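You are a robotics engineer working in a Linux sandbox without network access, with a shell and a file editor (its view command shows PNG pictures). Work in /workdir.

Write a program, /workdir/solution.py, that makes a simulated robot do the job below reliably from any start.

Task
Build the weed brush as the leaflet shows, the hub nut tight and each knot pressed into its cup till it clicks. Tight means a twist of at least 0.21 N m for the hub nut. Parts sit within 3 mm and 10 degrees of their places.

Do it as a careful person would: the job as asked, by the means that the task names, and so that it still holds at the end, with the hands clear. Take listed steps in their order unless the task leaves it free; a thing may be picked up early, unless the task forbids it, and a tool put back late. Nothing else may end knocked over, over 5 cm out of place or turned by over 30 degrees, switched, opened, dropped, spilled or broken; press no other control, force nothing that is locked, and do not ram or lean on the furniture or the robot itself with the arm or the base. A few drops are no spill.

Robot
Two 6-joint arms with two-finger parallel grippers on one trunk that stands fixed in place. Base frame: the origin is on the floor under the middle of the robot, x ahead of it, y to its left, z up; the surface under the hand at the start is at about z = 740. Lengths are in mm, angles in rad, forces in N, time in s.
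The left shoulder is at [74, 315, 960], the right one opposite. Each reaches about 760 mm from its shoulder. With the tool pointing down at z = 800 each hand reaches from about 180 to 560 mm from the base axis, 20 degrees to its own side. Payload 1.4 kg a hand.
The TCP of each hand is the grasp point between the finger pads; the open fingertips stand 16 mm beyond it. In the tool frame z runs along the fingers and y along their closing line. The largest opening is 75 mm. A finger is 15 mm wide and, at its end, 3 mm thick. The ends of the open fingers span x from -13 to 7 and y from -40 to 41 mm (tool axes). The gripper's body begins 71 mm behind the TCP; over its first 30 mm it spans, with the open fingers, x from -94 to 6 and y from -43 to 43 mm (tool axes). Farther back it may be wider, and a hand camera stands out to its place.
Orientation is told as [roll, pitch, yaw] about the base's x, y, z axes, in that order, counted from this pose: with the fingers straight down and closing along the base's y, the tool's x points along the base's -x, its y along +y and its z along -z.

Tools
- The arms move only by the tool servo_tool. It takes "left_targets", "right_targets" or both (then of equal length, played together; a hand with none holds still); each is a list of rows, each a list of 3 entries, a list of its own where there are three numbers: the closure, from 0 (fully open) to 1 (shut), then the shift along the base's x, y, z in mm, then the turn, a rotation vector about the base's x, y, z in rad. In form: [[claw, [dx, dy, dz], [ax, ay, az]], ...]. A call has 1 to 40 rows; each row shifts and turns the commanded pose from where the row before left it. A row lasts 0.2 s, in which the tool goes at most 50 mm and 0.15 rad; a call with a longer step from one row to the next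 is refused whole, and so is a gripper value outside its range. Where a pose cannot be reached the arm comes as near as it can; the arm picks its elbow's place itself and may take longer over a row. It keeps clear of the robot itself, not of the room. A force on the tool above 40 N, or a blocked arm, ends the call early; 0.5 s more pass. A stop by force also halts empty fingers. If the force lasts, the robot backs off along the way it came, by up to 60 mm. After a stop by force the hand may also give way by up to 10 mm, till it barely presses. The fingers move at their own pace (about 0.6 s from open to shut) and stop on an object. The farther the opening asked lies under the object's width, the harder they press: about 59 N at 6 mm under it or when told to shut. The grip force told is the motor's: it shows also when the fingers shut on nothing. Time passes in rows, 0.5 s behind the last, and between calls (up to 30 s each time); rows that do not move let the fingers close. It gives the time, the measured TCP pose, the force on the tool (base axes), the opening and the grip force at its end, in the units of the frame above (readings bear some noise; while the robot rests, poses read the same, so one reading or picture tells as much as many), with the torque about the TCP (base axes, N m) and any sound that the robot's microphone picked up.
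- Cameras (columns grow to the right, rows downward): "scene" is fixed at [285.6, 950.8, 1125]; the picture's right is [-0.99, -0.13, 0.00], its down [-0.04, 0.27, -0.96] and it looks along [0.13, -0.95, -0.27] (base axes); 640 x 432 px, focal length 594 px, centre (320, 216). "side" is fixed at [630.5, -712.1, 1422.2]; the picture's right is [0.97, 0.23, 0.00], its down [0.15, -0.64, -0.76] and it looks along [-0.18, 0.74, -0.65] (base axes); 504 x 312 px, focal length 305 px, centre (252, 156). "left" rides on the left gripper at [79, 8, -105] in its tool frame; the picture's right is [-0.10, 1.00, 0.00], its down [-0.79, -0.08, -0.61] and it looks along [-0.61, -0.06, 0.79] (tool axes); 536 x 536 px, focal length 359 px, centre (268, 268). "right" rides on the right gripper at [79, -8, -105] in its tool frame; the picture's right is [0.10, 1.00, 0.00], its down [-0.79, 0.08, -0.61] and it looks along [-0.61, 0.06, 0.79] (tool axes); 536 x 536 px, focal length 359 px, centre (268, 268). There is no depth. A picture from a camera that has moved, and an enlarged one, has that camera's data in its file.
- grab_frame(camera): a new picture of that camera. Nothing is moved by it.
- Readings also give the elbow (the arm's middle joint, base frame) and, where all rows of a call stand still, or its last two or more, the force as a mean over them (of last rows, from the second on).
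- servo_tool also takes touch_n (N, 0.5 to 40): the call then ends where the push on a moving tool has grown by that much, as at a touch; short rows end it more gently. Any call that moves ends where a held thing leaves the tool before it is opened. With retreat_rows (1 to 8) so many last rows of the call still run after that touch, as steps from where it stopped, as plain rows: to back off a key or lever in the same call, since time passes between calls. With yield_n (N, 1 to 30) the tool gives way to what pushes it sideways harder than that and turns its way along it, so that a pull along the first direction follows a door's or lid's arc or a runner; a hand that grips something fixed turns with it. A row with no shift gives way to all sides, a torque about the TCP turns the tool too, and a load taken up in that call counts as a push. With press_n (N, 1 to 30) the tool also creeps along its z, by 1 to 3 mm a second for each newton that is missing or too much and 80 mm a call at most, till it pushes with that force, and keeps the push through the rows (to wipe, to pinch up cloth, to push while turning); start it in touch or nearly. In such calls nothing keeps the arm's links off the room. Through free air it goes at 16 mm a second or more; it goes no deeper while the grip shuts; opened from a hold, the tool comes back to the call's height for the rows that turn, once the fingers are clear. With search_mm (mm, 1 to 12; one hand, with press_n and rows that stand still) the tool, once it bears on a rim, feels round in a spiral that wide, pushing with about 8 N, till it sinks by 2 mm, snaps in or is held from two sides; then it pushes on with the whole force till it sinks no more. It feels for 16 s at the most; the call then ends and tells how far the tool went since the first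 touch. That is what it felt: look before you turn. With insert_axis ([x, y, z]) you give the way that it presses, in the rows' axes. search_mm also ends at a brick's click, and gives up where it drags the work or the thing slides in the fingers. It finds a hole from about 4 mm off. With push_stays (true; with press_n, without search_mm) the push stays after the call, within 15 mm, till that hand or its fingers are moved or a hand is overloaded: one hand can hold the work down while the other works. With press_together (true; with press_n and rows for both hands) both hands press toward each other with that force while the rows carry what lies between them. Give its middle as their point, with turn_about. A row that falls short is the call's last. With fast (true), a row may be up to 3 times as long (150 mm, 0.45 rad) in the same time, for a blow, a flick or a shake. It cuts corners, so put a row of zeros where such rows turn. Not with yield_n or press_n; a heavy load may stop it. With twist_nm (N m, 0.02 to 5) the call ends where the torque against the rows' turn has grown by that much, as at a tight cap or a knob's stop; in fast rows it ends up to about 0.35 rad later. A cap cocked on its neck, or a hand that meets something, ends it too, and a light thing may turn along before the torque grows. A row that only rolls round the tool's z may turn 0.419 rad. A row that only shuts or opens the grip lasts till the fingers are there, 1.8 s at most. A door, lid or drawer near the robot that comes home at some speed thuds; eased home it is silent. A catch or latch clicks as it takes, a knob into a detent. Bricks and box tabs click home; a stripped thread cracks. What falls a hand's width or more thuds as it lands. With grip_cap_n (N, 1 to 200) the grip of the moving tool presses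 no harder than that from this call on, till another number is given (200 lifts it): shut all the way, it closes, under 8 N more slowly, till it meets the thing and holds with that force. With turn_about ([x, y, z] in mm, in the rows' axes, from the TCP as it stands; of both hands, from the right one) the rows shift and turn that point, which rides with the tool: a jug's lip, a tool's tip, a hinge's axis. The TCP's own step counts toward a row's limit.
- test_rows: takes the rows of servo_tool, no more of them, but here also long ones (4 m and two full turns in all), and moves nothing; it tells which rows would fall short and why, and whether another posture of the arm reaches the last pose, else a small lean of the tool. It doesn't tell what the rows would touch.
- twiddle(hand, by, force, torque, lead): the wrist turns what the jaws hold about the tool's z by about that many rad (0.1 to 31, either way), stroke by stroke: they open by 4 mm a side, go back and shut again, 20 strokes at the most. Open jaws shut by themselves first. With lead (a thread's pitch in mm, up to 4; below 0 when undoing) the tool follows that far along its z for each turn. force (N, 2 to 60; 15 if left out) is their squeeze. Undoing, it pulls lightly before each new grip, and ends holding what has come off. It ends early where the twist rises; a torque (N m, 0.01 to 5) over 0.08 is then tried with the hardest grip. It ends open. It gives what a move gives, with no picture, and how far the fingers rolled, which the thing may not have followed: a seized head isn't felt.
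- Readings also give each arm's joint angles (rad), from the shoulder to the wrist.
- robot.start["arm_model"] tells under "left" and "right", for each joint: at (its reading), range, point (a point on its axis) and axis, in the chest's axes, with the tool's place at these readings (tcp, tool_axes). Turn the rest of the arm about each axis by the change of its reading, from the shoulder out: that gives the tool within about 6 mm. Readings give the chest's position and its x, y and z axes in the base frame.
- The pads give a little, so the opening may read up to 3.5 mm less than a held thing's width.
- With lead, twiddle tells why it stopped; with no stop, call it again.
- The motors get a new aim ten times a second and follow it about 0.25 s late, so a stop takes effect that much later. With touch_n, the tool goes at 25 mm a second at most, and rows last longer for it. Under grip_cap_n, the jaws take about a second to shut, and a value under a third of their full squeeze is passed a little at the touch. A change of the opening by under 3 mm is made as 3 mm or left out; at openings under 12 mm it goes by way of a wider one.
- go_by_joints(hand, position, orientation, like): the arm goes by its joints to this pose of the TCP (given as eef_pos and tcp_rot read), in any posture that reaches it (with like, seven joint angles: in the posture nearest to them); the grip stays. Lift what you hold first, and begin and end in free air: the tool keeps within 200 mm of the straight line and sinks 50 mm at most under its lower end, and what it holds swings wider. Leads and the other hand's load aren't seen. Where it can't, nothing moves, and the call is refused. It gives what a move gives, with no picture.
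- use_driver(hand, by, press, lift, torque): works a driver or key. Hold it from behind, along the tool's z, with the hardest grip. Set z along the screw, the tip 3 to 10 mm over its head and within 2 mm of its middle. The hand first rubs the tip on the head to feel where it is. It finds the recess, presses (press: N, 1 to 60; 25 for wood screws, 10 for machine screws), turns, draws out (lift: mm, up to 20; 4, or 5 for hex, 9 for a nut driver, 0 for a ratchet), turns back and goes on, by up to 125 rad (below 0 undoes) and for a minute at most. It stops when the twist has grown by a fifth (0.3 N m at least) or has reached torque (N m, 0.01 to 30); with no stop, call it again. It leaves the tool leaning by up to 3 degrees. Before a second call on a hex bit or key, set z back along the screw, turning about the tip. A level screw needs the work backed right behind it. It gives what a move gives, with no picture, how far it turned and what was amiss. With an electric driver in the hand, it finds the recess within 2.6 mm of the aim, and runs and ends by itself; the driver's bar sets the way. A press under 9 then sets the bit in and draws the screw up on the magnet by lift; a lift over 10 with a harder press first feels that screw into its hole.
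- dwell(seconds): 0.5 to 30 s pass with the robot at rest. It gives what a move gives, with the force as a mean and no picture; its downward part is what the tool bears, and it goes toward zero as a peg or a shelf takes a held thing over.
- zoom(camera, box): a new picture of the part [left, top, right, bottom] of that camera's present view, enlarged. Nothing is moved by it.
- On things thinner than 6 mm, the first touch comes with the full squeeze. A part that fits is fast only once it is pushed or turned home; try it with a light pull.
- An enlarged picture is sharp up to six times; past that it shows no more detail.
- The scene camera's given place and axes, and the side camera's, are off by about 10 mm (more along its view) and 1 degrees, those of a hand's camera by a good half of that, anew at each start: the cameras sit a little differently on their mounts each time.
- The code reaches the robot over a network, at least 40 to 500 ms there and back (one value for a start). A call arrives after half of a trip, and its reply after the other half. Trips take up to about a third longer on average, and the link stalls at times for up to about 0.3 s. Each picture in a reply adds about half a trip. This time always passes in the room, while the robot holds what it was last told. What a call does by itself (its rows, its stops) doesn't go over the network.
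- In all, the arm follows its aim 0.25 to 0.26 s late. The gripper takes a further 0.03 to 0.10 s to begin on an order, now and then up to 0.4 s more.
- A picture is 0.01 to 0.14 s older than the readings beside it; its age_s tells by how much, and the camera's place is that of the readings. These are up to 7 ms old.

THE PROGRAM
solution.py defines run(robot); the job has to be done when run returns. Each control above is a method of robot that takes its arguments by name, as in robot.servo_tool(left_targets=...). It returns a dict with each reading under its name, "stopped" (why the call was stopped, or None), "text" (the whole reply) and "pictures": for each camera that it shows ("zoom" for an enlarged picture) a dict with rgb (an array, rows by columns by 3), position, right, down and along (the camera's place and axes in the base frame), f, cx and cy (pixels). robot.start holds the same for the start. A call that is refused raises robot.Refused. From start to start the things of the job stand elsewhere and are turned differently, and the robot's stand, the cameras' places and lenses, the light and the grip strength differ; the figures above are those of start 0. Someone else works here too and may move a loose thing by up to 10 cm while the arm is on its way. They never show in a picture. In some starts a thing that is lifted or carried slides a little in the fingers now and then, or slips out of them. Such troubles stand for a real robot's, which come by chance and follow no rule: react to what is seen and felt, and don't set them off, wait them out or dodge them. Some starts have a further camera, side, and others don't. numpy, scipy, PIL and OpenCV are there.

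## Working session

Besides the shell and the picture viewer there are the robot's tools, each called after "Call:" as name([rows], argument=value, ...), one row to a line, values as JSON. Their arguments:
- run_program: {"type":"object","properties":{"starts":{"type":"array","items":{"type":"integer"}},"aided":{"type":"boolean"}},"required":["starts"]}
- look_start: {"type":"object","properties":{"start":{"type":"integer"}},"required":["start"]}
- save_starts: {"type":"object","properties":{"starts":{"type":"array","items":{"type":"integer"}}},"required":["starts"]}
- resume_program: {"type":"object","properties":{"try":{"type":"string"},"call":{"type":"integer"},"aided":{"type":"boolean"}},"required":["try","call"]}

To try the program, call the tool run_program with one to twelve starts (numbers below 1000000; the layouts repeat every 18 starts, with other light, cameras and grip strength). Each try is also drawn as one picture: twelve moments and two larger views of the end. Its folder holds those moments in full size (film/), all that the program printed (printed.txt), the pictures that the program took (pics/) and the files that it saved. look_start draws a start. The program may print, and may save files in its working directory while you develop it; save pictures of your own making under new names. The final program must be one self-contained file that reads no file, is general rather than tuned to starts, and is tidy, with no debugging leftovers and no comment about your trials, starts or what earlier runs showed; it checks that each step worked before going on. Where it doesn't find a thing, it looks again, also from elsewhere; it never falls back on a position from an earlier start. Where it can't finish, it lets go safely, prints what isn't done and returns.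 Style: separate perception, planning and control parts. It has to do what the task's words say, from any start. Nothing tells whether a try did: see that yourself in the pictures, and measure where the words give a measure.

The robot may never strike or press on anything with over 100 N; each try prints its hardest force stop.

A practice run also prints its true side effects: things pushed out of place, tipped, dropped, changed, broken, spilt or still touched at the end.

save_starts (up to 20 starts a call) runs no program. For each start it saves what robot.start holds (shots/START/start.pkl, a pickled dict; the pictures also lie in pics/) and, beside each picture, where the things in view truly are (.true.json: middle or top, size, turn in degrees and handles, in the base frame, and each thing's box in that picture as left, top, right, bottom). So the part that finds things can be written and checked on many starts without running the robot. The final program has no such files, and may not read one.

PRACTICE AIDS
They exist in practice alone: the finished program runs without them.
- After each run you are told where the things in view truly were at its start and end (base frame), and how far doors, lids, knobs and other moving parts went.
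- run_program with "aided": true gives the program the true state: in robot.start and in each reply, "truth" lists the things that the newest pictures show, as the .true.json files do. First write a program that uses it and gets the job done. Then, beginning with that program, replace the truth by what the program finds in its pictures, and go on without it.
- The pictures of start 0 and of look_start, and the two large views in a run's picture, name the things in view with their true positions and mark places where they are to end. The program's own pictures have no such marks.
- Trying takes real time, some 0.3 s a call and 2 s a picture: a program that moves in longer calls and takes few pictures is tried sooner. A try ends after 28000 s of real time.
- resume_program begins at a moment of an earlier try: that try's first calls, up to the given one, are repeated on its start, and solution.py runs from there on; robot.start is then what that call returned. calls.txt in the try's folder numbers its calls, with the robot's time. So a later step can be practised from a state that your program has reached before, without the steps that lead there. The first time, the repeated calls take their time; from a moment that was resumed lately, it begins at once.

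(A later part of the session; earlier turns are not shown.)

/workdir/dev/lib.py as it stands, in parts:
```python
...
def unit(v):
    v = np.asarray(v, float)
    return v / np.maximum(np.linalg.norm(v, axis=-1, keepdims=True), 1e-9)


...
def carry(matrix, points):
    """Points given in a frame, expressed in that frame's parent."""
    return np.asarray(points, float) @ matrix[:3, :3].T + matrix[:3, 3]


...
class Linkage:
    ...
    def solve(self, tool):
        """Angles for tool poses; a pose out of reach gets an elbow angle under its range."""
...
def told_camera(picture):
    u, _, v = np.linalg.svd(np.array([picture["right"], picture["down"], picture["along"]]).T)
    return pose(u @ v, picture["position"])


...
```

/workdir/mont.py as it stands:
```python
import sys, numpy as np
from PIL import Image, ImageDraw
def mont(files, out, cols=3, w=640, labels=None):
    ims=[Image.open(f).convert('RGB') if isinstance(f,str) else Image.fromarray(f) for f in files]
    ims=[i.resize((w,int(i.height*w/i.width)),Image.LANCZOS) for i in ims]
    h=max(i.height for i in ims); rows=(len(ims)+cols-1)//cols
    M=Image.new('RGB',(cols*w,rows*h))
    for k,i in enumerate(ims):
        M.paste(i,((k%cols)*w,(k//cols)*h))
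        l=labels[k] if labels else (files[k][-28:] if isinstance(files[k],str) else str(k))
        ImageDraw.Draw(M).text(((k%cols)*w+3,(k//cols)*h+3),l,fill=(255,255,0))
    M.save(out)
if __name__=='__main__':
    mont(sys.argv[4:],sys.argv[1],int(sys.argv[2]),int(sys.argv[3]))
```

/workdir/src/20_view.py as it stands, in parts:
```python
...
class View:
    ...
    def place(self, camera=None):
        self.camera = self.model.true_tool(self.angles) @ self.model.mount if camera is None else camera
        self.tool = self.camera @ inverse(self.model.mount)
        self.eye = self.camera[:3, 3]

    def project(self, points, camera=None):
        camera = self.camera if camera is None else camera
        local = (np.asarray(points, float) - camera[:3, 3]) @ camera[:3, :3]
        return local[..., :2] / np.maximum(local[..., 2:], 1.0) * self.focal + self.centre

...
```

Call:
run_program(starts=[27,28,29,30,31,32,33,34,35], aided=true)

```text
start 27: the program ran to its end; ended at 135 s after 77 calls; force stops 0; side effects: none; picture: runs/020_start27/film.png
truly, at the start (base frame, mm): drive hub middle [338.0, 82.0, 756.0], turned 10.0 degrees; hub nut middle [329.0, -272.0, 759.0], turned 32.0 degrees; white knot middle [451.0, 183.0, 758.0], turned 84.0 degrees; white knot middle [410.0, 281.0, 779.0], turned -90.0 degrees; white knot middle [382.0, 358.0, 758.0], turned 176.0 degrees; white knot middle [597.0, -192.0, 758.0], turned -24.0 degrees; white knot middle [580.0, -258.0, 758.0], turned -2.0 degrees; white knot middle [570.0, -351.0, 758.0], turned 76.0 degrees; brown knot middle [406.0, 195.0, 779.0], turned 101.0 degrees; brown knot middle [470.0, 281.0, 779.0], turned -90.0 degrees; brown knot middle [526.0, 194.0, 758.0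], turned 111.0 degrees; brown knot middle [426.0, -130.0, 758.0], turned 118.0 degrees; brown knot middle [470.0, -221.0, 779.0], turned -90.0 degrees; brown knot middle [502.0, -321.0, 758.0], turned -141.0 degrees; black knot middle [578.0, 346.0, 758.0], turned 137.0 degrees; black knot middle [573.0, 262.0, 758.0], turned 22.0 degrees
truly, at the end (base frame, mm): drive hub middle [338.0, 82.0, 756.0], turned 10.0 degrees; hub nut middle [329.0, -272.0, 759.0], turned 32.0 degrees; white knot middle [451.0, 183.0, 758.0], turned 84.0 degrees; white knot middle [410.0, 281.0, 779.0], turned -90.0 degrees; white knot middle [382.0, 358.0, 758.0], turned 176.0 degrees; white knot middle [597.0, -192.0, 758.0], turned -24.0 degrees; white knot middle [580.0, -258.0, 758.0], turned -2.0 degrees; white knot middle [570.0, -351.0, 758.0], turned 76.0 degrees; brown knot middle [406.0, 195.0, 779.0], turned 101.0 degrees; brown knot middle [470.0, 281.0, 779.0], turned -90.0 degrees; brown knot middle [526.0, 194.0, 758.0], turned 111.0 degrees; brown knot middle [426.0, -130.0, 758.0], turned 118.0 degrees; brown knot middle [470.0, -221.0, 779.0], turned -90.0 degrees; brown knot middle [502.0, -321.0, 758.0], turned -141.0 degrees; black knot middle [578.0, 346.0, 758.0], turned 137.0 degrees; black knot middle [573.0, 262.0, 758.0], turned 22.0 degrees

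start 28: the program ran to its end; ended at 133 s after 77 calls; force stops 0; side effects: none; picture: runs/020_start28/film.png
truly, at the start (base frame, mm): drive hub middle [390.0, 204.0, 756.0], turned -95.0 degrees; hub nut middle [518.0, -370.0, 759.0], turned -52.0 degrees; white knot middle [460.0, 225.0, 779.0], turned -90.0 degrees; white knot middle [460.0, 281.0, 779.0], turned -90.0 degrees; white knot middle [460.0, 337.0, 779.0], turned -90.0 degrees; white knot middle [634.0, -256.0, 758.0], turned -99.0 degrees; white knot middle [460.0, -130.0, 758.0], turned -111.0 degrees; white knot middle [392.0, -190.0, 758.0], turned -141.0 degrees; brown knot middle [549.0, 176.0, 758.0], turned 32.0 degrees; brown knot middle [652.0, 218.0, 758.0], turned 58.0 degrees; brown knot middle [520.0, 337.0, 779.0], turned -90.0 degrees; brown knot middle [602.0, -123.0, 758.0], turned 50.0 degrees; brown knot middle [520.0, -221.0, 779.0], turned -90.0 degrees; brown knot middle [384.0, -292.0, 757.0], turned 151.0 degrees; black knot middle [447.0, 183.0, 758.0], turned 62.0 degrees; black knot middle [635.0, 297.0, 758.0], turned 32.0 degrees
truly, at the end (base frame, mm): drive hub middle [390.0, 204.0, 756.0], turned -95.0 degrees; hub nut middle [518.0, -370.0, 759.0], turned -52.0 degrees; white knot middle [460.0, 225.0, 779.0], turned -90.0 degrees; white knot middle [460.0, 281.0, 779.0], turned -90.0 degrees; white knot middle [460.0, 337.0, 779.0], turned -90.0 degrees; white knot middle [634.0, -256.0, 758.0], turned -99.0 degrees; white knot middle [460.0, -130.0, 758.0], turned -111.0 degrees; white knot middle [392.0, -190.0, 758.0], turned -141.0 degrees; brown knot middle [549.0, 176.0, 758.0], turned 32.0 degrees; brown knot middle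 [652.0, 218.0, 758.0], turned 58.0 degrees; brown knot middle [520.0, 337.0, 779.0], turned -90.0 degrees; brown knot middle [602.0, -123.0, 758.0], turned 50.0 degrees; brown knot middle [520.0, -221.0, 779.0], turned -90.0 degrees; brown knot middle [384.0, -292.0, 757.0], turned 151.0 degrees; black knot middle [447.0, 183.0, 758.0], turned 62.0 degrees; black knot middle [635.0, 297.0, 758.0], turned 32.0 degrees

start 29: the program ran to its end; ended at 153 s after 77 calls; force stops 0; side effects: none; picture: runs/020_start29/film.png
truly, at the start (base frame, mm): drive hub middle [384.0, 392.0, 756.0], turned 62.0 degrees; hub nut middle [296.0, -205.0, 759.0], turned -48.0 degrees; white knot middle [532.0, 184.0, 758.0], turned 43.0 degrees; white knot middle [360.0, 281.0, 779.0], turned -90.0 degrees; white knot middle [360.0, 337.0, 779.0], turned -90.0 degrees; white knot middle [360.0, -165.0, 779.0], turned -90.0 degrees; white knot middle [546.0, -240.0, 758.0], turned -69.0 degrees; white knot middle [298.0, -112.0, 758.0], turned 73.0 degrees; brown knot middle [420.0, 225.0, 779.0], turned -90.0 degrees; brown knot middle [523.0, 278.0, 758.0], turned 37.0 degrees; brown knot middle [537.0, 317.0, 758.0], turned 40.0 degrees; brown knot middle [420.0, -165.0, 779.0], turned -90.0 degrees; brown knot middle [537.0, -113.0, 758.0], turned 11.0 degrees; brown knot middle [454.0, -316.0, 758.0], turned 67.0 degrees; black knot middle [318.0, 221.0, 758.0], turned -175.0 degrees; black knot middle [480.0, 281.0, 779.0], turned -90.0 degrees
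truly, at the end (base frame, mm): drive hub middle [384.0, 392.0, 756.0], turned 62.0 degrees; hub nut middle [296.0, -205.0, 759.0], turned -48.0 degrees; white knot middle [532.0, 184.0, 758.0], turned 43.0 degrees; white knot middle [360.0, 281.0, 779.0], turned -90.0 degrees; white knot middle [360.0, 337.0, 779.0], turned -90.0 degrees; white knot middle [360.0, -165.0, 779.0], turned -90.0 degrees; white knot middle [546.0, -240.0, 758.0], turned -69.0 degrees; white knot middle [298.0, -112.0, 758.0], turned 73.0 degrees; brown knot middle [420.0, 225.0, 779.0], turned -90.0 degrees; brown knot middle [523.0, 278.0, 758.0], turned 37.0 degrees; brown knot middle [537.0, 317.0, 758.0], turned 40.0 degrees; brown knot middle [420.0, -165.0, 779.0], turned -90.0 degrees; brown knot middle [537.0, -113.0, 758.0], turned 11.0 degrees; brown knot middle [454.0, -316.0, 758.0], turned 67.0 degrees; black knot middle [318.0, 221.0, 758.0], turned -175.0 degrees; black knot middle [480.0, 281.0, 779.0], turned -90.0 degrees

start 30: the program ran to its end; ended at 133 s after 77 calls; force stops 0; side effects: none; picture: runs/020_start30/film.png
truly, at the start (base frame, mm): drive hub middle [342.0, -91.0, 756.0], turned -141.0 degrees; hub nut middle [436.0, -344.0, 759.0], turned -168.0 degrees; white knot middle [386.0, 175.0, 758.0], turned 0.0 degrees; white knot middle [460.0, 178.0, 758.0], turned 63.0 degrees; white knot middle [410.0, 337.0, 779.0], turned -90.0 degrees; white knot middle [377.0, -156.0, 758.0], turned -172.0 degrees; white knot middle [410.0, -221.0, 779.0], turned -90.0 degrees; white knot middle [353.0, 31.0, 758.0], turned -18.0 degrees; brown knot middle [470.0, 225.0, 779.0], turned -90.0 degrees; brown knot middle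 [592.0, 284.0, 758.0], turned 14.0 degrees; brown knot middle [579.0, 344.0, 758.0], turned 17.0 degrees; brown knot middle [549.0, -122.0, 758.0], turned 4.0 degrees; brown knot middle [594.0, -124.0, 758.0], turned -115.0 degrees; brown knot middle [373.0, -259.0, 758.0], turned 138.0 degrees; black knot middle [539.0, 196.0, 759.0], turned 57.0 degrees; black knot middle [595.0, 241.0, 758.0], turned -46.0 degrees
truly, at the end (base frame, mm): drive hub middle [342.0, -91.0, 756.0], turned -141.0 degrees; hub nut middle [436.0, -344.0, 759.0], turned -168.0 degrees; white knot middle [386.0, 175.0, 758.0], turned 0.0 degrees; white knot middle [460.0, 178.0, 758.0], turned 63.0 degrees; white knot middle [410.0, 337.0, 779.0], turned -90.0 degrees; white knot middle [377.0, -156.0, 758.0], turned -172.0 degrees; white knot middle [410.0, -221.0, 779.0], turned -90.0 degrees; white knot middle [353.0, 31.0, 758.0], turned -18.0 degrees; brown knot middle [470.0, 225.0, 779.0], turned -90.0 degrees; brown knot middle [592.0, 284.0, 758.0], turned 14.0 degrees; brown knot middle [579.0, 344.0, 758.0], turned 17.0 degrees; brown knot middle [549.0, -122.0, 758.0], turned 4.0 degrees; brown knot middle [594.0, -124.0, 758.0], turned -115.0 degrees; brown knot middle [373.0, -259.0, 758.0], turned 138.0 degrees; black knot middle [539.0, 196.0, 759.0], turned 57.0 degrees; black knot middle [595.0, 241.0, 758.0], turned -46.0 degrees

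start 31: the program ran to its end; ended at 139 s after 77 calls; force stops 0; side effects: none; picture: runs/020_start31/film.png
truly, at the start (base frame, mm): drive hub middle [343.0, 322.0, 756.0], turned -111.0 degrees; hub nut middle [598.0, -293.0, 759.0], turned -76.0 degrees; white knot middle [438.0, 183.0, 758.0], turned 52.0 degrees; white knot middle [410.0, 281.0, 779.0], turned -90.0 degrees; white knot middle [568.0, 273.0, 758.0], turned -42.0 degrees; white knot middle [410.0, -165.0, 779.0], turned -90.0 degrees; white knot middle [365.0, -228.0, 758.0], turned 177.0 degrees; white knot middle [610.0, -170.0, 758.0], turned 7.0 degrees; brown knot middle [470.0, 225.0, 779.0], turned -90.0 degrees; brown knot middle [470.0, 281.0, 779.0], turned -90.0 degrees; brown knot middle [550.0, 365.0, 758.0], turned 102.0 degrees; brown knot middle [384.0, -125.0, 758.0], turned 139.0 degrees; brown knot middle [458.0, -114.0, 758.0], turned 108.0 degrees; brown knot middle [445.0, -333.0, 758.0], turned -127.0 degrees; black knot middle [523.0, 172.0, 758.0], turned -101.0 degrees; black knot middle [530.0, 281.0, 779.0], turned -90.0 degrees
truly, at the end (base frame, mm): drive hub middle [343.0, 322.0, 756.0], turned -111.0 degrees; hub nut middle [598.0, -293.0, 759.0], turned -76.0 degrees; white knot middle [438.0, 183.0, 758.0], turned 52.0 degrees; white knot middle [410.0, 281.0, 779.0], turned -90.0 degrees; white knot middle [568.0, 273.0, 758.0], turned -42.0 degrees; white knot middle [410.0, -165.0, 779.0], turned -90.0 degrees; white knot middle [365.0, -228.0, 758.0], turned 177.0 degrees; white knot middle [610.0, -170.0, 758.0], turned 7.0 degrees; brown knot middle [470.0, 225.0, 779.0], turned -90.0 degrees; brown knot middle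 [470.0, 281.0, 779.0], turned -90.0 degrees; brown knot middle [550.0, 365.0, 758.0], turned 102.0 degrees; brown knot middle [384.0, -125.0, 758.0], turned 139.0 degrees; brown knot middle [458.0, -114.0, 758.0], turned 108.0 degrees; brown knot middle [445.0, -333.0, 758.0], turned -127.0 degrees; black knot middle [523.0, 172.0, 758.0], turned -101.0 degrees; black knot middle [530.0, 281.0, 779.0], turned -90.0 degrees

start 32: the program ran to its end; ended at 131 s after 77 calls; force stops 0; side effects: none; picture: runs/020_start32/film.png
truly, at the start (base frame, mm): drive hub middle [305.0, 383.0, 756.0], turned -71.0 degrees; hub nut middle [444.0, -315.0, 759.0], turned -161.0 degrees; white knot middle [325.0, 218.0, 758.0], turned -20.0 degrees; white knot middle [360.0, 281.0, 779.0], turned -90.0 degrees; white knot middle [325.0, 326.0, 758.0], turned -156.0 degrees; white knot middle [360.0, -165.0, 779.0], turned -90.0 degrees; white knot middle [323.0, -220.0, 758.0], turned -149.0 degrees; white knot middle [560.0, -184.0, 758.0], turned -9.0 degrees; brown knot middle [420.0, 225.0, 779.0], turned -90.0 degrees; brown knot middle [530.0, 272.0, 758.0], turned 112.0 degrees; brown knot middle [480.0, 337.0, 779.0], turned -61.0 degrees; brown knot middle [426.0, -115.0, 758.0], turned 93.0 degrees; brown knot middle [420.0, -221.0, 779.0], turned -90.0 degrees; brown knot middle [298.0, -143.0, 758.0], turned 20.0 degrees; black knot middle [473.0, 191.0, 758.0], turned 107.0 degrees; black knot middle [531.0, 217.0, 758.0], turned 66.0 degrees
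truly, at the end (base frame, mm): drive hub middle [305.0, 383.0, 756.0], turned -71.0 degrees; hub nut middle [444.0, -315.0, 759.0], turned -161.0 degrees; white knot middle [325.0, 218.0, 758.0], turned -20.0 degrees; white knot middle [360.0, 281.0, 779.0], turned -90.0 degrees; white knot middle [325.0, 326.0, 758.0], turned -156.0 degrees; white knot middle [360.0, -165.0, 779.0], turned -90.0 degrees; white knot middle [323.0, -220.0, 758.0], turned -149.0 degrees; white knot middle [560.0, -184.0, 758.0], turned -9.0 degrees; brown knot middle [420.0, 225.0, 779.0], turned -90.0 degrees; brown knot middle [530.0, 272.0, 758.0], turned 112.0 degrees; brown knot middle [480.0, 337.0, 779.0], turned -61.0 degrees; brown knot middle [426.0, -115.0, 758.0], turned 93.0 degrees; brown knot middle [420.0, -221.0, 779.0], turned -90.0 degrees; brown knot middle [298.0, -143.0, 758.0], turned 20.0 degrees; black knot middle [473.0, 191.0, 758.0], turned 107.0 degrees; black knot middle [531.0, 217.0, 758.0], turned 66.0 degrees

start 33: the program ran to its end; ended at 146 s after 77 calls; force stops 0; side effects: none; picture: runs/020_start33/film.png
truly, at the start (base frame, mm): drive hub middle [270.0, 136.0, 755.0], turned -141.0 degrees; hub nut middle [299.0, -103.0, 759.0], turned -160.0 degrees; white knot middle [363.0, 196.0, 779.0], turned -81.0 degrees; white knot middle [323.0, 326.0, 758.0], turned 140.0 degrees; white knot middle [418.0, 191.0, 758.0], turned 74.0 degrees; white knot middle [360.0, -165.0, 779.0], turned -90.0 degrees; white knot middle [322.0, -220.0, 758.0], turned 144.0 degrees; white knot middle [288.0, -334.0, 758.0], turned -165.0 degrees; brown knot middle [420.0, 225.0, 779.0], turned -90.0 degrees; brown knot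 middle [420.0, 281.0, 779.0], turned -90.0 degrees; brown knot middle [527.0, 239.0, 758.0], turned 180.0 degrees; brown knot middle [360.0, -122.0, 758.0], turned 34.0 degrees; brown knot middle [539.0, -172.0, 758.0], turned 126.0 degrees; brown knot middle [567.0, -308.0, 758.0], turned 138.0 degrees; black knot middle [536.0, 176.0, 758.0], turned -105.0 degrees; black knot middle [538.0, 282.0, 758.0], turned -100.0 degrees
truly, at the end (base frame, mm): drive hub middle [270.0, 136.0, 755.0], turned -141.0 degrees; hub nut middle [299.0, -103.0, 759.0], turned -160.0 degrees; white knot middle [363.0, 196.0, 779.0], turned -81.0 degrees; white knot middle [323.0, 326.0, 758.0], turned 140.0 degrees; white knot middle [418.0, 191.0, 758.0], turned 74.0 degrees; white knot middle [360.0, -165.0, 779.0], turned -90.0 degrees; white knot middle [322.0, -220.0, 758.0], turned 144.0 degrees; white knot middle [288.0, -334.0, 758.0], turned -165.0 degrees; brown knot middle [420.0, 225.0, 779.0], turned -90.0 degrees; brown knot middle [420.0, 281.0, 779.0], turned -90.0 degrees; brown knot middle [527.0, 239.0, 758.0], turned 180.0 degrees; brown knot middle [360.0, -122.0, 758.0], turned 34.0 degrees; brown knot middle [539.0, -172.0, 758.0], turned 126.0 degrees; brown knot middle [567.0, -308.0, 758.0], turned 138.0 degrees; black knot middle [536.0, 176.0, 758.0], turned -105.0 degrees; black knot middle [538.0, 282.0, 758.0], turned -100.0 degrees

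start 34: the program ran to its end; ended at 155 s after 77 calls; force stops 0; side effects: none; picture: runs/020_start34/film.png
truly, at the start (base frame, mm): drive hub middle [199.0, 39.0, 754.0], turned -66.0 degrees; hub nut middle [486.0, -192.0, 759.0], turned 45.0 degrees; white knot middle [343.0, 25.0, 779.0], turned -45.0 degrees; white knot middle [303.0, 64.0, 779.0], turned -45.0 degrees; white knot middle [385.0, 67.0, 779.0], turned -22.0 degrees; white knot middle [634.0, -186.0, 758.0], turned -32.0 degrees; white knot middle [658.0, -291.0, 779.0], turned -45.0 degrees; white knot middle [541.0, -313.0, 754.0], turned -67.0 degrees; brown knot middle [480.0, 158.0, 758.0], turned 80.0 degrees; brown knot middle [346.0, 107.0, 779.0], turned -45.0 degrees; brown knot middle [382.0, 230.0, 758.0], turned 49.0 degrees; brown knot middle [715.0, -99.0, 758.0], turned -121.0 degrees; brown knot middle [585.0, -235.0, 758.0], turned 115.0 degrees; brown knot middle [597.0, -367.0, 755.0], turned -91.0 degrees; black knot middle [428.0, 110.0, 779.0], turned -45.0 degrees; black knot middle [422.0, 208.0, 758.0], turned 118.0 degrees
truly, at the end (base frame, mm): drive hub middle [199.0, 39.0, 754.0], turned -66.0 degrees; hub nut middle [486.0, -192.0, 759.0], turned 45.0 degrees; white knot middle [343.0, 25.0, 779.0], turned -45.0 degrees; white knot middle [303.0, 64.0, 779.0], turned -45.0 degrees; white knot middle [385.0, 67.0, 779.0], turned -22.0 degrees; white knot middle [634.0, -186.0, 758.0], turned -32.0 degrees; white knot middle [658.0, -291.0, 779.0], turned -45.0 degrees; white knot middle [541.0, -313.0, 754.0], turned -67.0 degrees; brown knot middle [480.0, 158.0, 758.0], turned 80.0 degrees; brown knot middle [346.0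, 107.0, 779.0], turned -45.0 degrees; brown knot middle [382.0, 230.0, 758.0], turned 49.0 degrees; brown knot middle [715.0, -99.0, 758.0], turned -121.0 degrees; brown knot middle [585.0, -235.0, 758.0], turned 115.0 degrees; brown knot middle [597.0, -367.0, 755.0], turned -91.0 degrees; black knot middle [428.0, 110.0, 779.0], turned -45.0 degrees; black knot middle [422.0, 208.0, 758.0], turned 118.0 degrees

start 35: the program ran to its end; ended at 144 s after 77 calls; force stops 0; side effects: none; picture: runs/020_start35/film.png
truly, at the start (base frame, mm): drive hub middle [484.0, 339.0, 756.0], turned 93.0 degrees; hub nut middle [308.0, -217.0, 759.0], turned -2.0 degrees; white knot middle [322.0, 231.0, 758.0], turned 170.0 degrees; white knot middle [540.0, 189.0, 758.0], turned -18.0 degrees; white knot middle [360.0, 287.0, 779.0], turned -90.0 degrees; white knot middle [360.0, -215.0, 779.0], turned -90.0 degrees; white knot middle [360.0, -271.0, 779.0], turned -90.0 degrees; white knot middle [458.0, -400.0, 758.0], turned -42.0 degrees; brown knot middle [530.0, 248.0, 758.0], turned -30.0 degrees; brown knot middle [420.0, 231.0, 779.0], turned -90.0 degrees; brown knot middle [420.0, 287.0, 779.0], turned -90.0 degrees; brown knot middle [394.0, -180.0, 758.0], turned -71.0 degrees; brown knot middle [549.0, -207.0, 758.0], turned -144.0 degrees; brown knot middle [332.0, -356.0, 758.0], turned -152.0 degrees; black knot middle [536.0, 310.0, 758.0], turned -172.0 degrees; black knot middle [412.0, 128.0, 758.0], turned -88.0 degrees
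truly, at the end (base frame, mm): drive hub middle [484.0, 339.0, 756.0], turned 93.0 degrees; hub nut middle [308.0, -217.0, 759.0], turned -2.0 degrees; white knot middle [322.0, 231.0, 758.0], turned 170.0 degrees; white knot middle [540.0, 189.0, 758.0], turned -18.0 degrees; white knot middle [360.0, 287.0, 779.0], turned -90.0 degrees; white knot middle [360.0, -215.0, 779.0], turned -90.0 degrees; white knot middle [360.0, -271.0, 779.0], turned -90.0 degrees; white knot middle [458.0, -400.0, 758.0], turned -42.0 degrees; brown knot middle [530.0, 248.0, 758.0], turned -30.0 degrees; brown knot middle [420.0, 231.0, 779.0], turned -90.0 degrees; brown knot middle [420.0, 287.0, 779.0], turned -90.0 degrees; brown knot middle [394.0, -180.0, 758.0], turned -71.0 degrees; brown knot middle [549.0, -207.0, 758.0], turned -144.0 degrees; brown knot middle [332.0, -356.0, 758.0], turned -152.0 degrees; black knot middle [536.0, 310.0, 758.0], turned -172.0 degrees; black knot middle [412.0, 128.0, 758.0], turned -88.0 degrees
```

```bash
cd /workdir; for d in runs/020_*; do echo $d $(grep -h "^board" $d/out.txt) $(tail -1 $d/calls.txt); done; cat > dev/data.py <<'E'
import sys; sys.path.insert(0,'/workdir/dev')
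from devtools import *
import mont
def state_path(s): return glob.glob(f'/workdir/runs/0[12][90]_start{s}/state.pkl')[0]
def load(s):
    S=pickle.load(open(state_path(s),'rb'))
    T=[]
    for L in S['truths']+[S['start'].get('truth')]:
        L=L['things'] if isinstance(L,dict) else L
        for t in L or []:
            if not any(t['name']==u['name'] and np.linalg.norm(np.array(t['centre'])-u['centre'])<4 for u in T): T.append(t)
    S['things']=T; return S
E
cat > tmp/t.py <<'E'
import sys; sys.path.insert(0,'/workdir/dev')
from data import *
for s in range(18,36):
    S=load(s); T=S['things']; print(s,len(T),[(t['name'][:3],[int(x) for x in t['centre']],t['tilt']) for t in T if not (83<=t['tilt']<=87 or (t['tilt']<4 and t['centre'][2]<781))])
print(T[3]); S=load(20); mont.mont([v.rgb for v in S['views']],'tmp/a.png',6,330)
E
./py tmp/t.py
```

```text
runs/020_start27 board [506.22 30.1 771. ] 0.15256664142221085 26 18 cpu 23.058718504 77 135.0 s servo_tool
runs/020_start28 board [555.97 30.4 771. ] 0.0475780236603511 28 18 cpu 23.479082502 77 132.5 s servo_tool
runs/020_start29 board [456.02 30.41 771. ] 0.13432721704264788 26 18 cpu 22.414492633 77 153.0 s servo_tool
runs/020_start30 board [506.23 30.04 771. ] 0.07973780717542557 26 18 cpu 23.852802494 77 133.4 s servo_tool
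runs/020_start31 board [506.47 30.11 771. ] 0.016643372499659147 26 18 cpu 23.667506863 77 139.2 s servo_tool
runs/020_start32 board [456.31 29.57 771. ] 0.06502432846233641 26 18 cpu 23.573444682999998 77 131.4 s servo_tool
runs/020_start33 board [456.49 30.35 771. ] -0.016325092918737467 25 18 cpu 21.909417084 77 146.3 s servo_tool
runs/020_start34 board [548.9 -45.44 771. ] 44.85744846795587 26 18 cpu 23.861956055 77 154.4 s servo_tool
runs/020_start35 board [456.09 -20.92 771. ] -0.11262945741435804 26 18 cpu 23.099683843 77 144.1 s servo_tool
18 16 []
19 16 []
20 16 []
21 16 []
22 16 []
23 16 []
24 16 [('dri', [270, 192, 755], 21), ('whi', [275, 54, 756], 81)]
25 16 [('bro', [334, -54, 757], 82)]
26 16 []
27 16 []
28 16 [('bro', [384, -292, 757], 82)]
29 16 []
30 16 []
31 16 []
32 16 []
33 16 [('dri', [270, 136, 755], 22)]
34 16 [('dri', [199, 39, 754], 20), ('whi', [541, -313, 754], 75), ('bro', [597, -367, 755], 95)]
35 16 []
{'name': 'white knot', 'centre': [540.0, 189.0, 758.0], 'size': [25.0, 25.0, 61.0], 'yaw': -18.0, 'tilt': 85, 'foot_top_z': [741.0, 776.0]}
```

View /workdir/tmp/a.png

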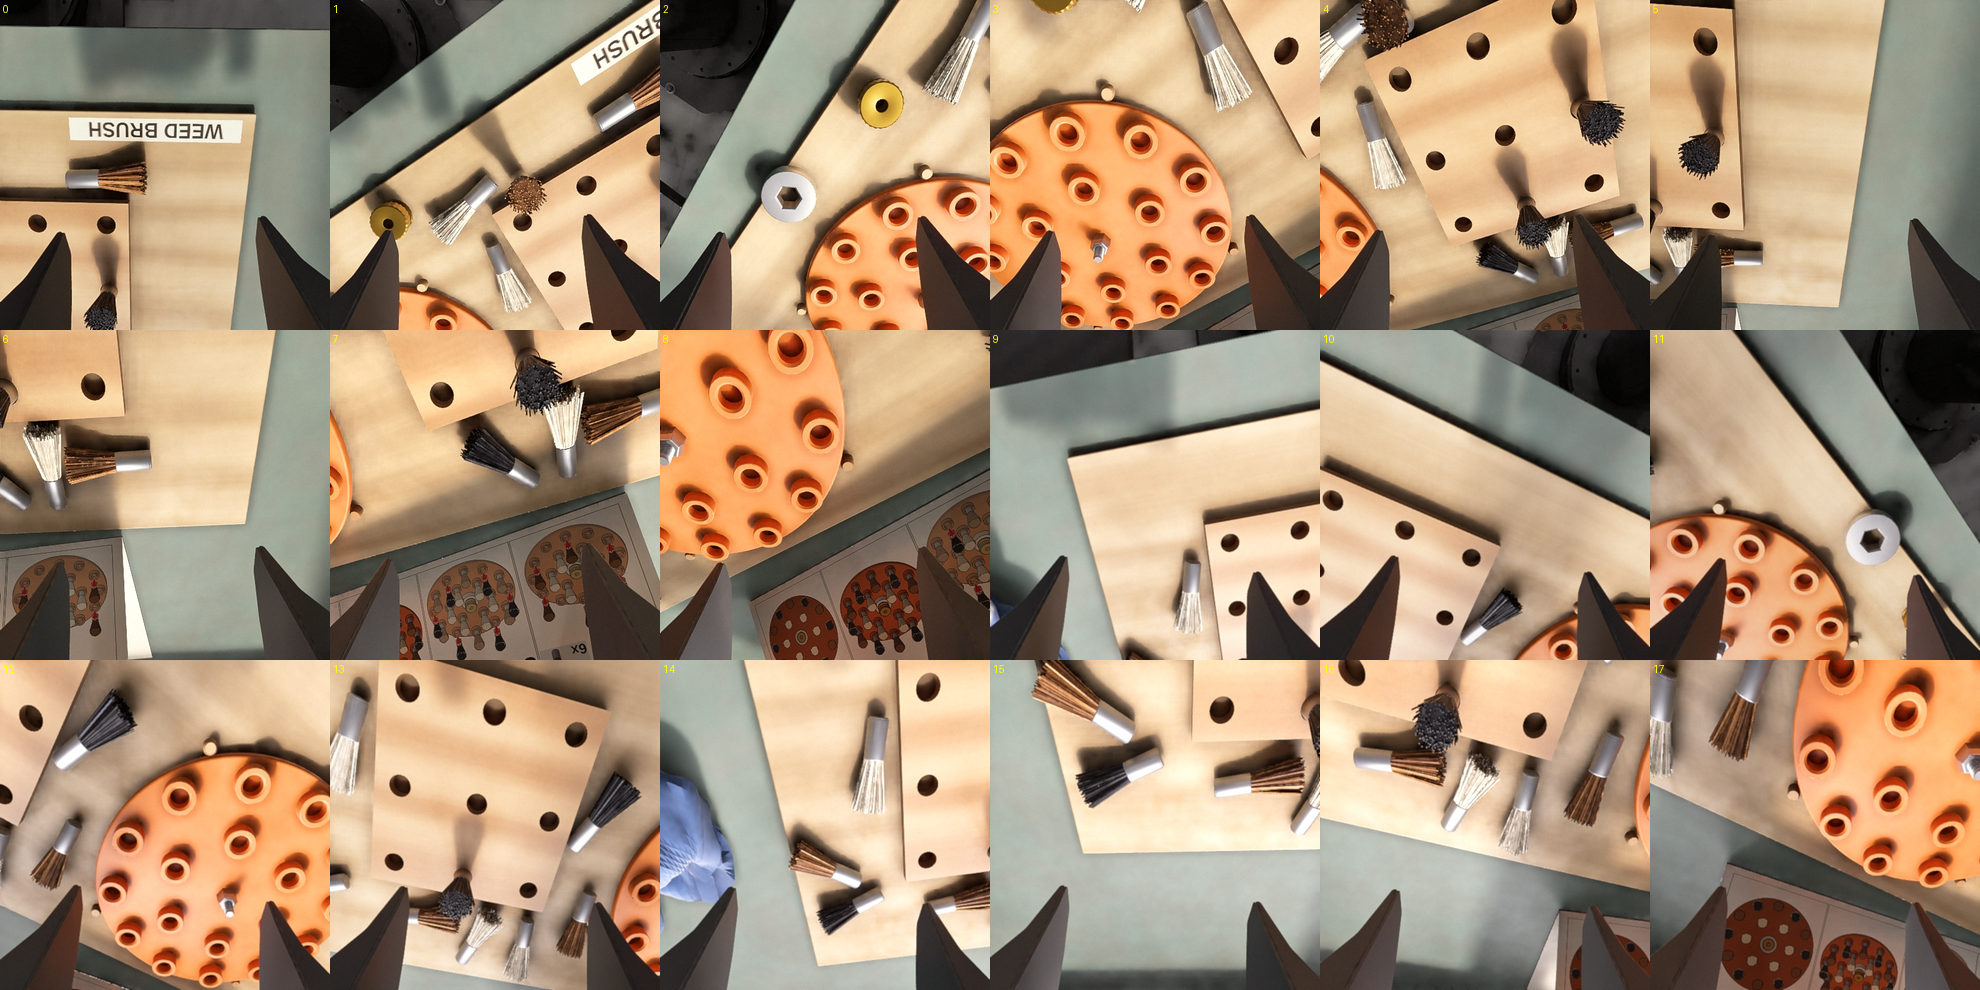

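```bash
cd /workdir
cat > tmp/t.py <<'E'
import sys; sys.path.insert(0,'/workdir/dev')
from data import *
ims=[]
for s in (18,22,28,34):
    S=load(s); B=S['disc']; V=[x.view for x in S['sightings'][:18]]
    for v in V: v.place()
    # leaflet: image of guessed plane
    v=[v for v in V if v.model.hand=='left'][0]; im=v.rgb.copy()
    def line(v,im,a,b,c=(0,255,0)):
        u=v.project(carry(B,np.linspace(a,b,2))).astype(int); cv2.line(im,tuple(map(int,u[0])),tuple(map(int,u[1])),c,1)
    pic=S['start']['pictures']['scene']; ims.append(pic['rgb'])
    for v in (V[0],V[9]):
        im=v.rgb.copy()
        for a,b in (([133,-260,-31],[133,260,-31]),([133,260,-31],[133+70,260,90]),([133,-260,-31],[133+70,-260,90]),([-237,-500,-31],[-237,500,-31])): line(v,im,a,b)
        ims.append(im)
mont.mont(ims[:3]+ims[9:],'tmp/a.png',3,600)
E
./py tmp/t.py
```

```text
(no output)
```

View /workdir/tmp/a.png

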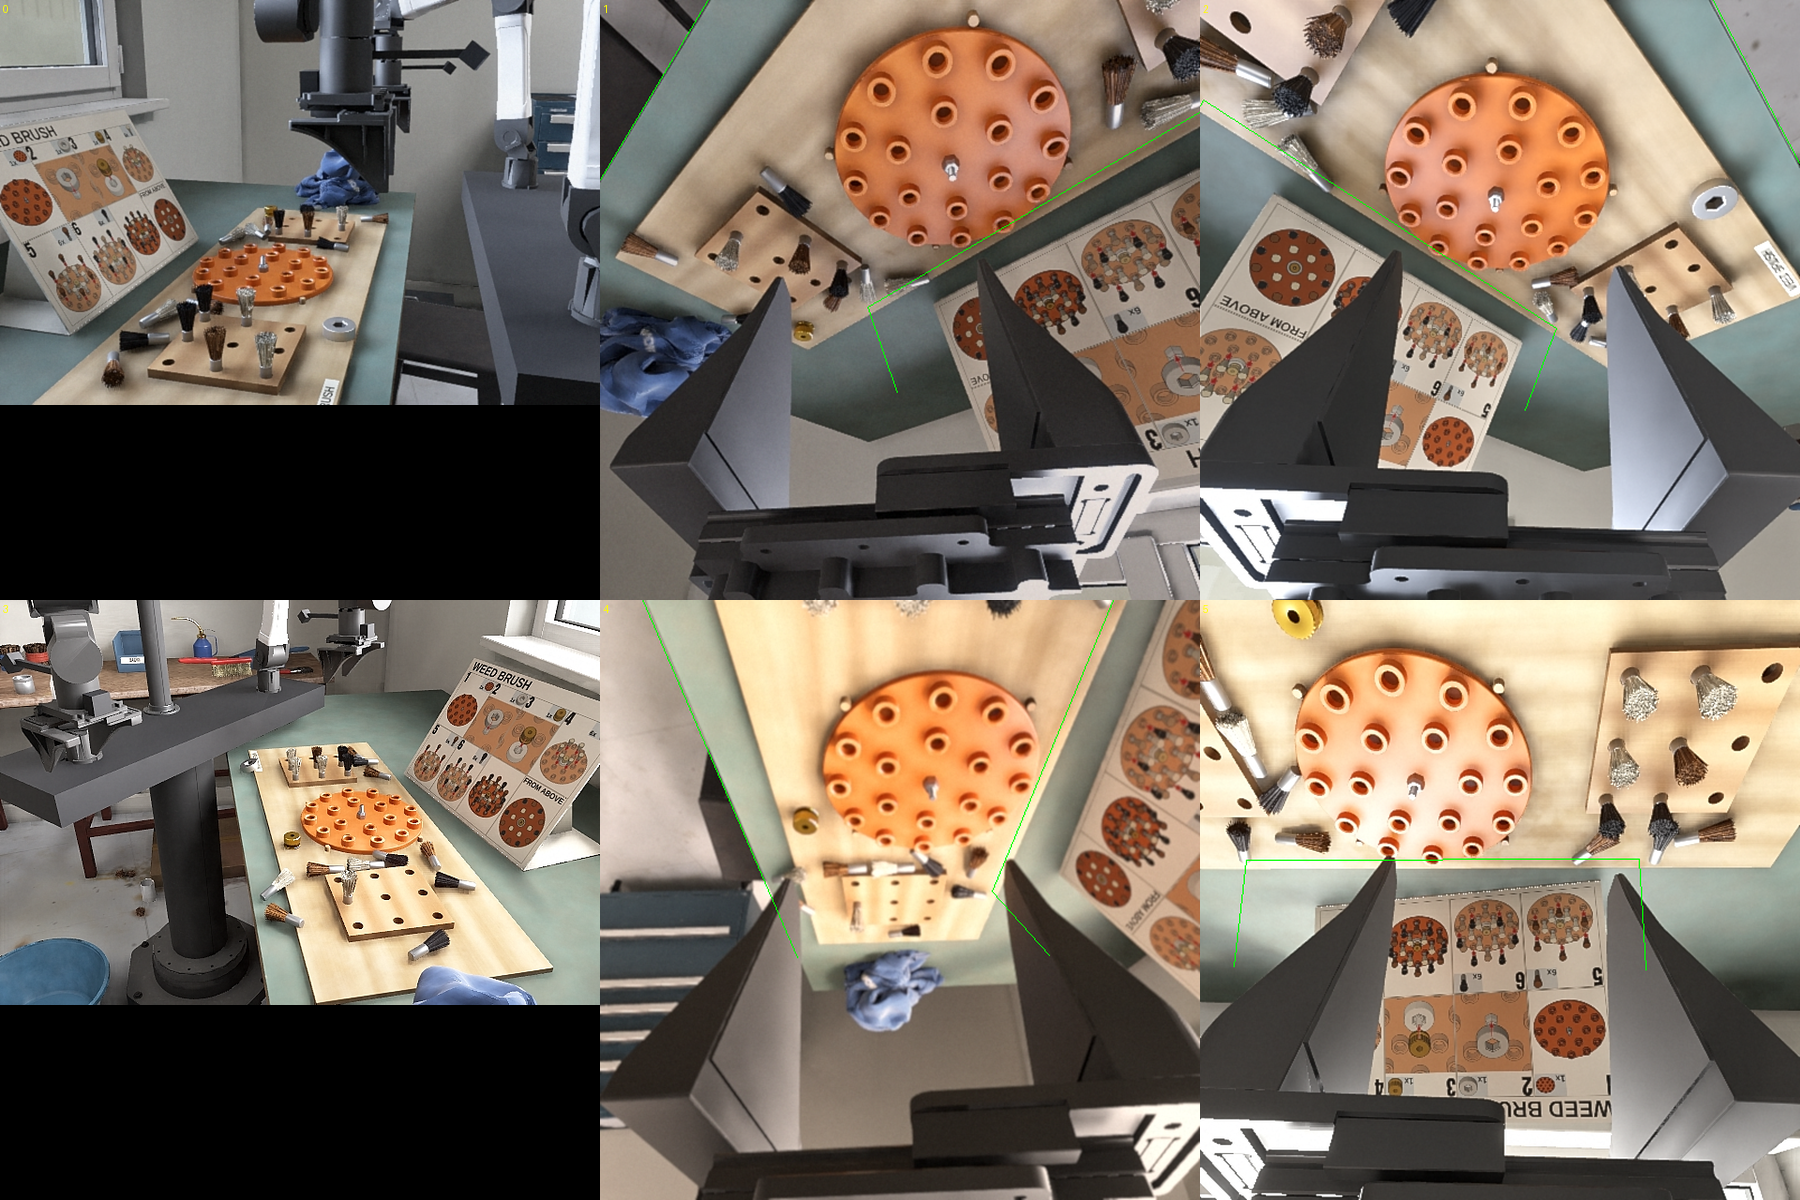

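```bash
cd /workdir; cat > tmp/t.py <<'E'
import sys; sys.path.insert(0,'/workdir/dev')
from data import *
def ray(s,u):
    p=load(s)['start']['pictures']['scene']; C=told_camera(p); u=np.array(u)*640/600
    return C[:3,3],unit(C[:3,:3]@np.r_[(u-[p['cx'],p['cy']])/p['f'],1])
def tri(rs):
    A=sum(np.eye(3)-np.outer(d,d) for o,d in rs); b=sum((np.eye(3)-np.outer(d,d))@o for o,d in rs); return np.linalg.solve(A,b)
P=tri([ray(18,(462,173)),ray(34,(53,290))]); print(P)
o,d=ray(34,(53,318)); print(o+d*(P[1]-o[1])/d[1]); o,d=ray(34,(325,183)); print(o+d*(P[2]-o[2])/d[2])
S=load(20); B=S['disc']; V=S['views']; ims=[]
for i in (2,3,11,12,8,17):
    v=V[i]; im=v.rgb.copy(); a=np.linspace(0,7,30)
    for sx in (1,-1):
        for sy in (1,-1):
            for z in (-22,-8):
                u=v.project(carry(B,np.c_[sx*88+4*np.cos(a),sy*88+4*np.sin(a),0*a+z])); cv2.polylines(im,[(u*16).astype(np.int32)],False,(0,255,0),1,shift=4)
    a=np.linspace(0,7,200); u=v.project(carry(B,np.c_[118*np.cos(a),118*np.sin(a),0*a-13])); cv2.polylines(im,[(u*16).astype(np.int32)],False,(0,255,0),1,shift=4)
    ims.append(im)
mont.mont(ims,'tmp/a.png',3,536)
E
./py tmp/t.py
```

```text
[ 189.44 -497.06  777.45]
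[ 204.59 -497.06  684.51]
[402.58  40.29 777.45]
```

View /workdir/tmp/a.png

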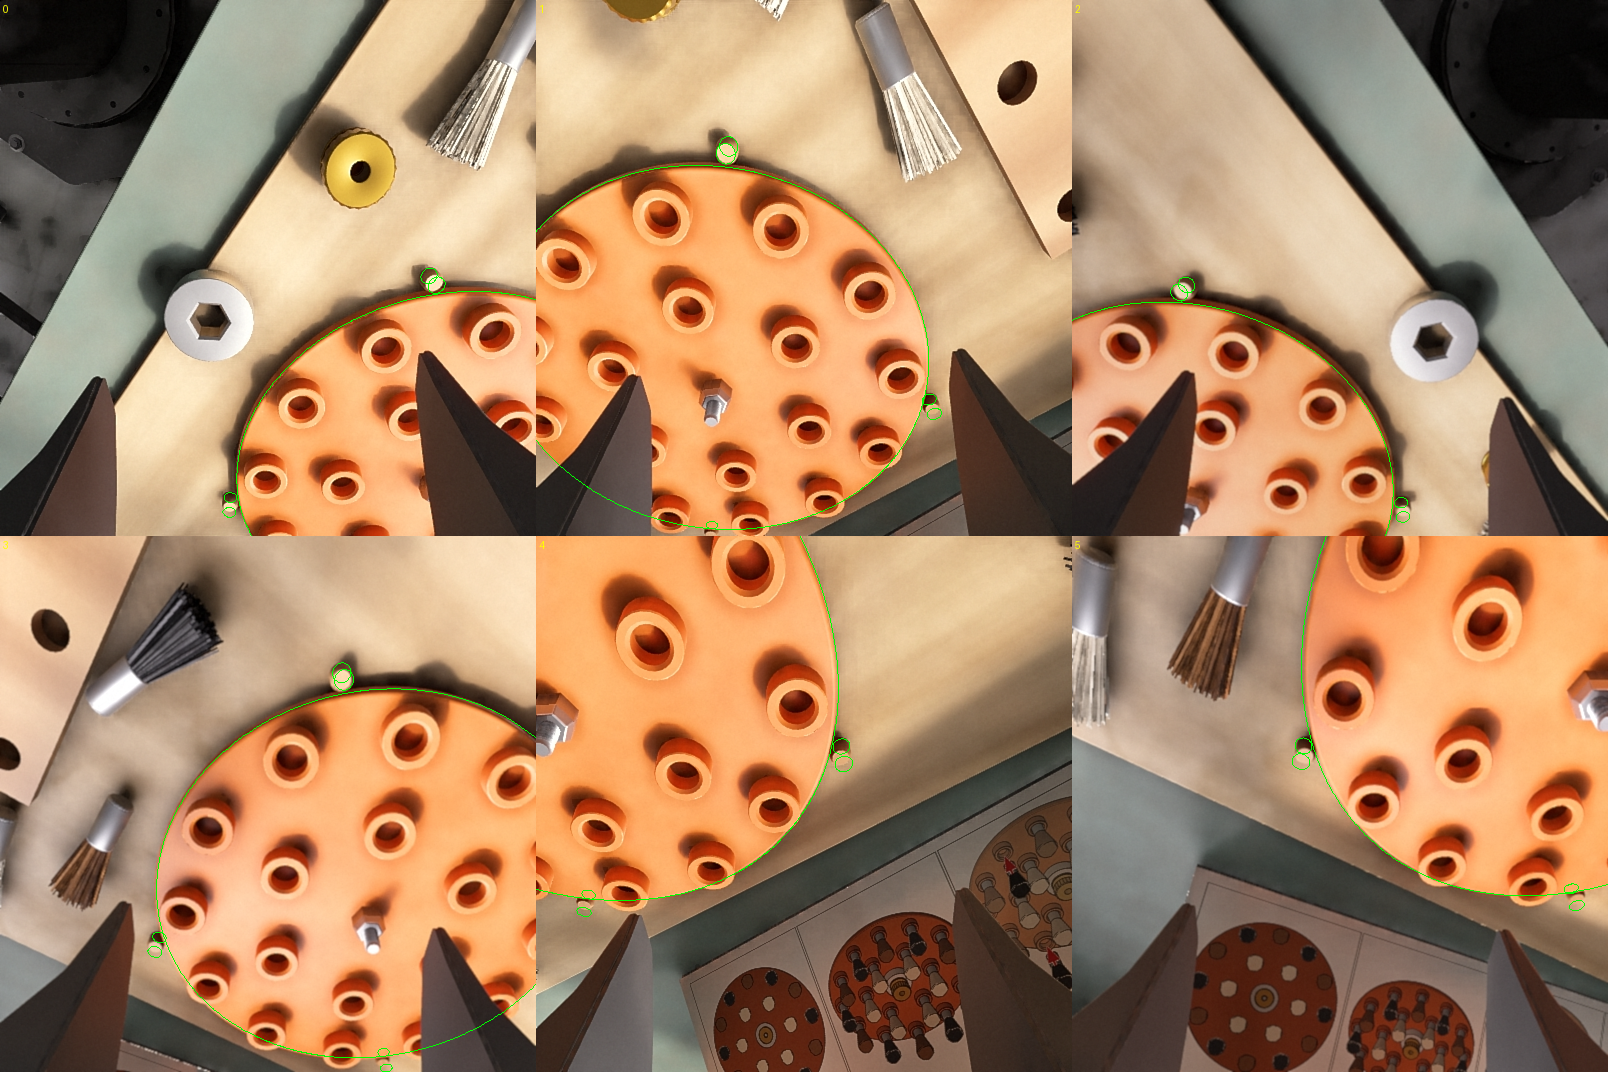

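```bash
cd /workdir; cat > tmp/t.py <<'E'
import sys; sys.path.insert(0,'/workdir/dev')
from data import *
ims=[]
for s,c in ((18,'scene'),(34,'scene'),(18,'side'),(19,'scene')):
    P=load(s)['start']['pictures']
    if c not in P: continue
    p=P[c]; C=told_camera(p); im=p['rgb'].copy()
    lo,hi=np.array([-100,-400,830]),np.array([125,400,893])
    K=np.array([[(lo,hi)[i][0],(lo,hi)[j][1],(lo,hi)[k][2]] for i in (0,1) for j in (0,1) for k in (0,1)])
    x=(K-C[:3,3])@C[:3,:3]; u=(x[:,:2]/x[:,2:]*p['f']+[p['cx'],p['cy']]).astype(int)
    for a in range(8):
        for b in (1,2,4):
            if not a&b: cv2.line(im,tuple(map(int,u[a])),tuple(map(int,u[a|b])),(0,255,0),1)
    ims.append(im)
mont.mont(ims,'tmp/a.png',2,640)
E
./py tmp/t.py
```

```text
(no output)
```

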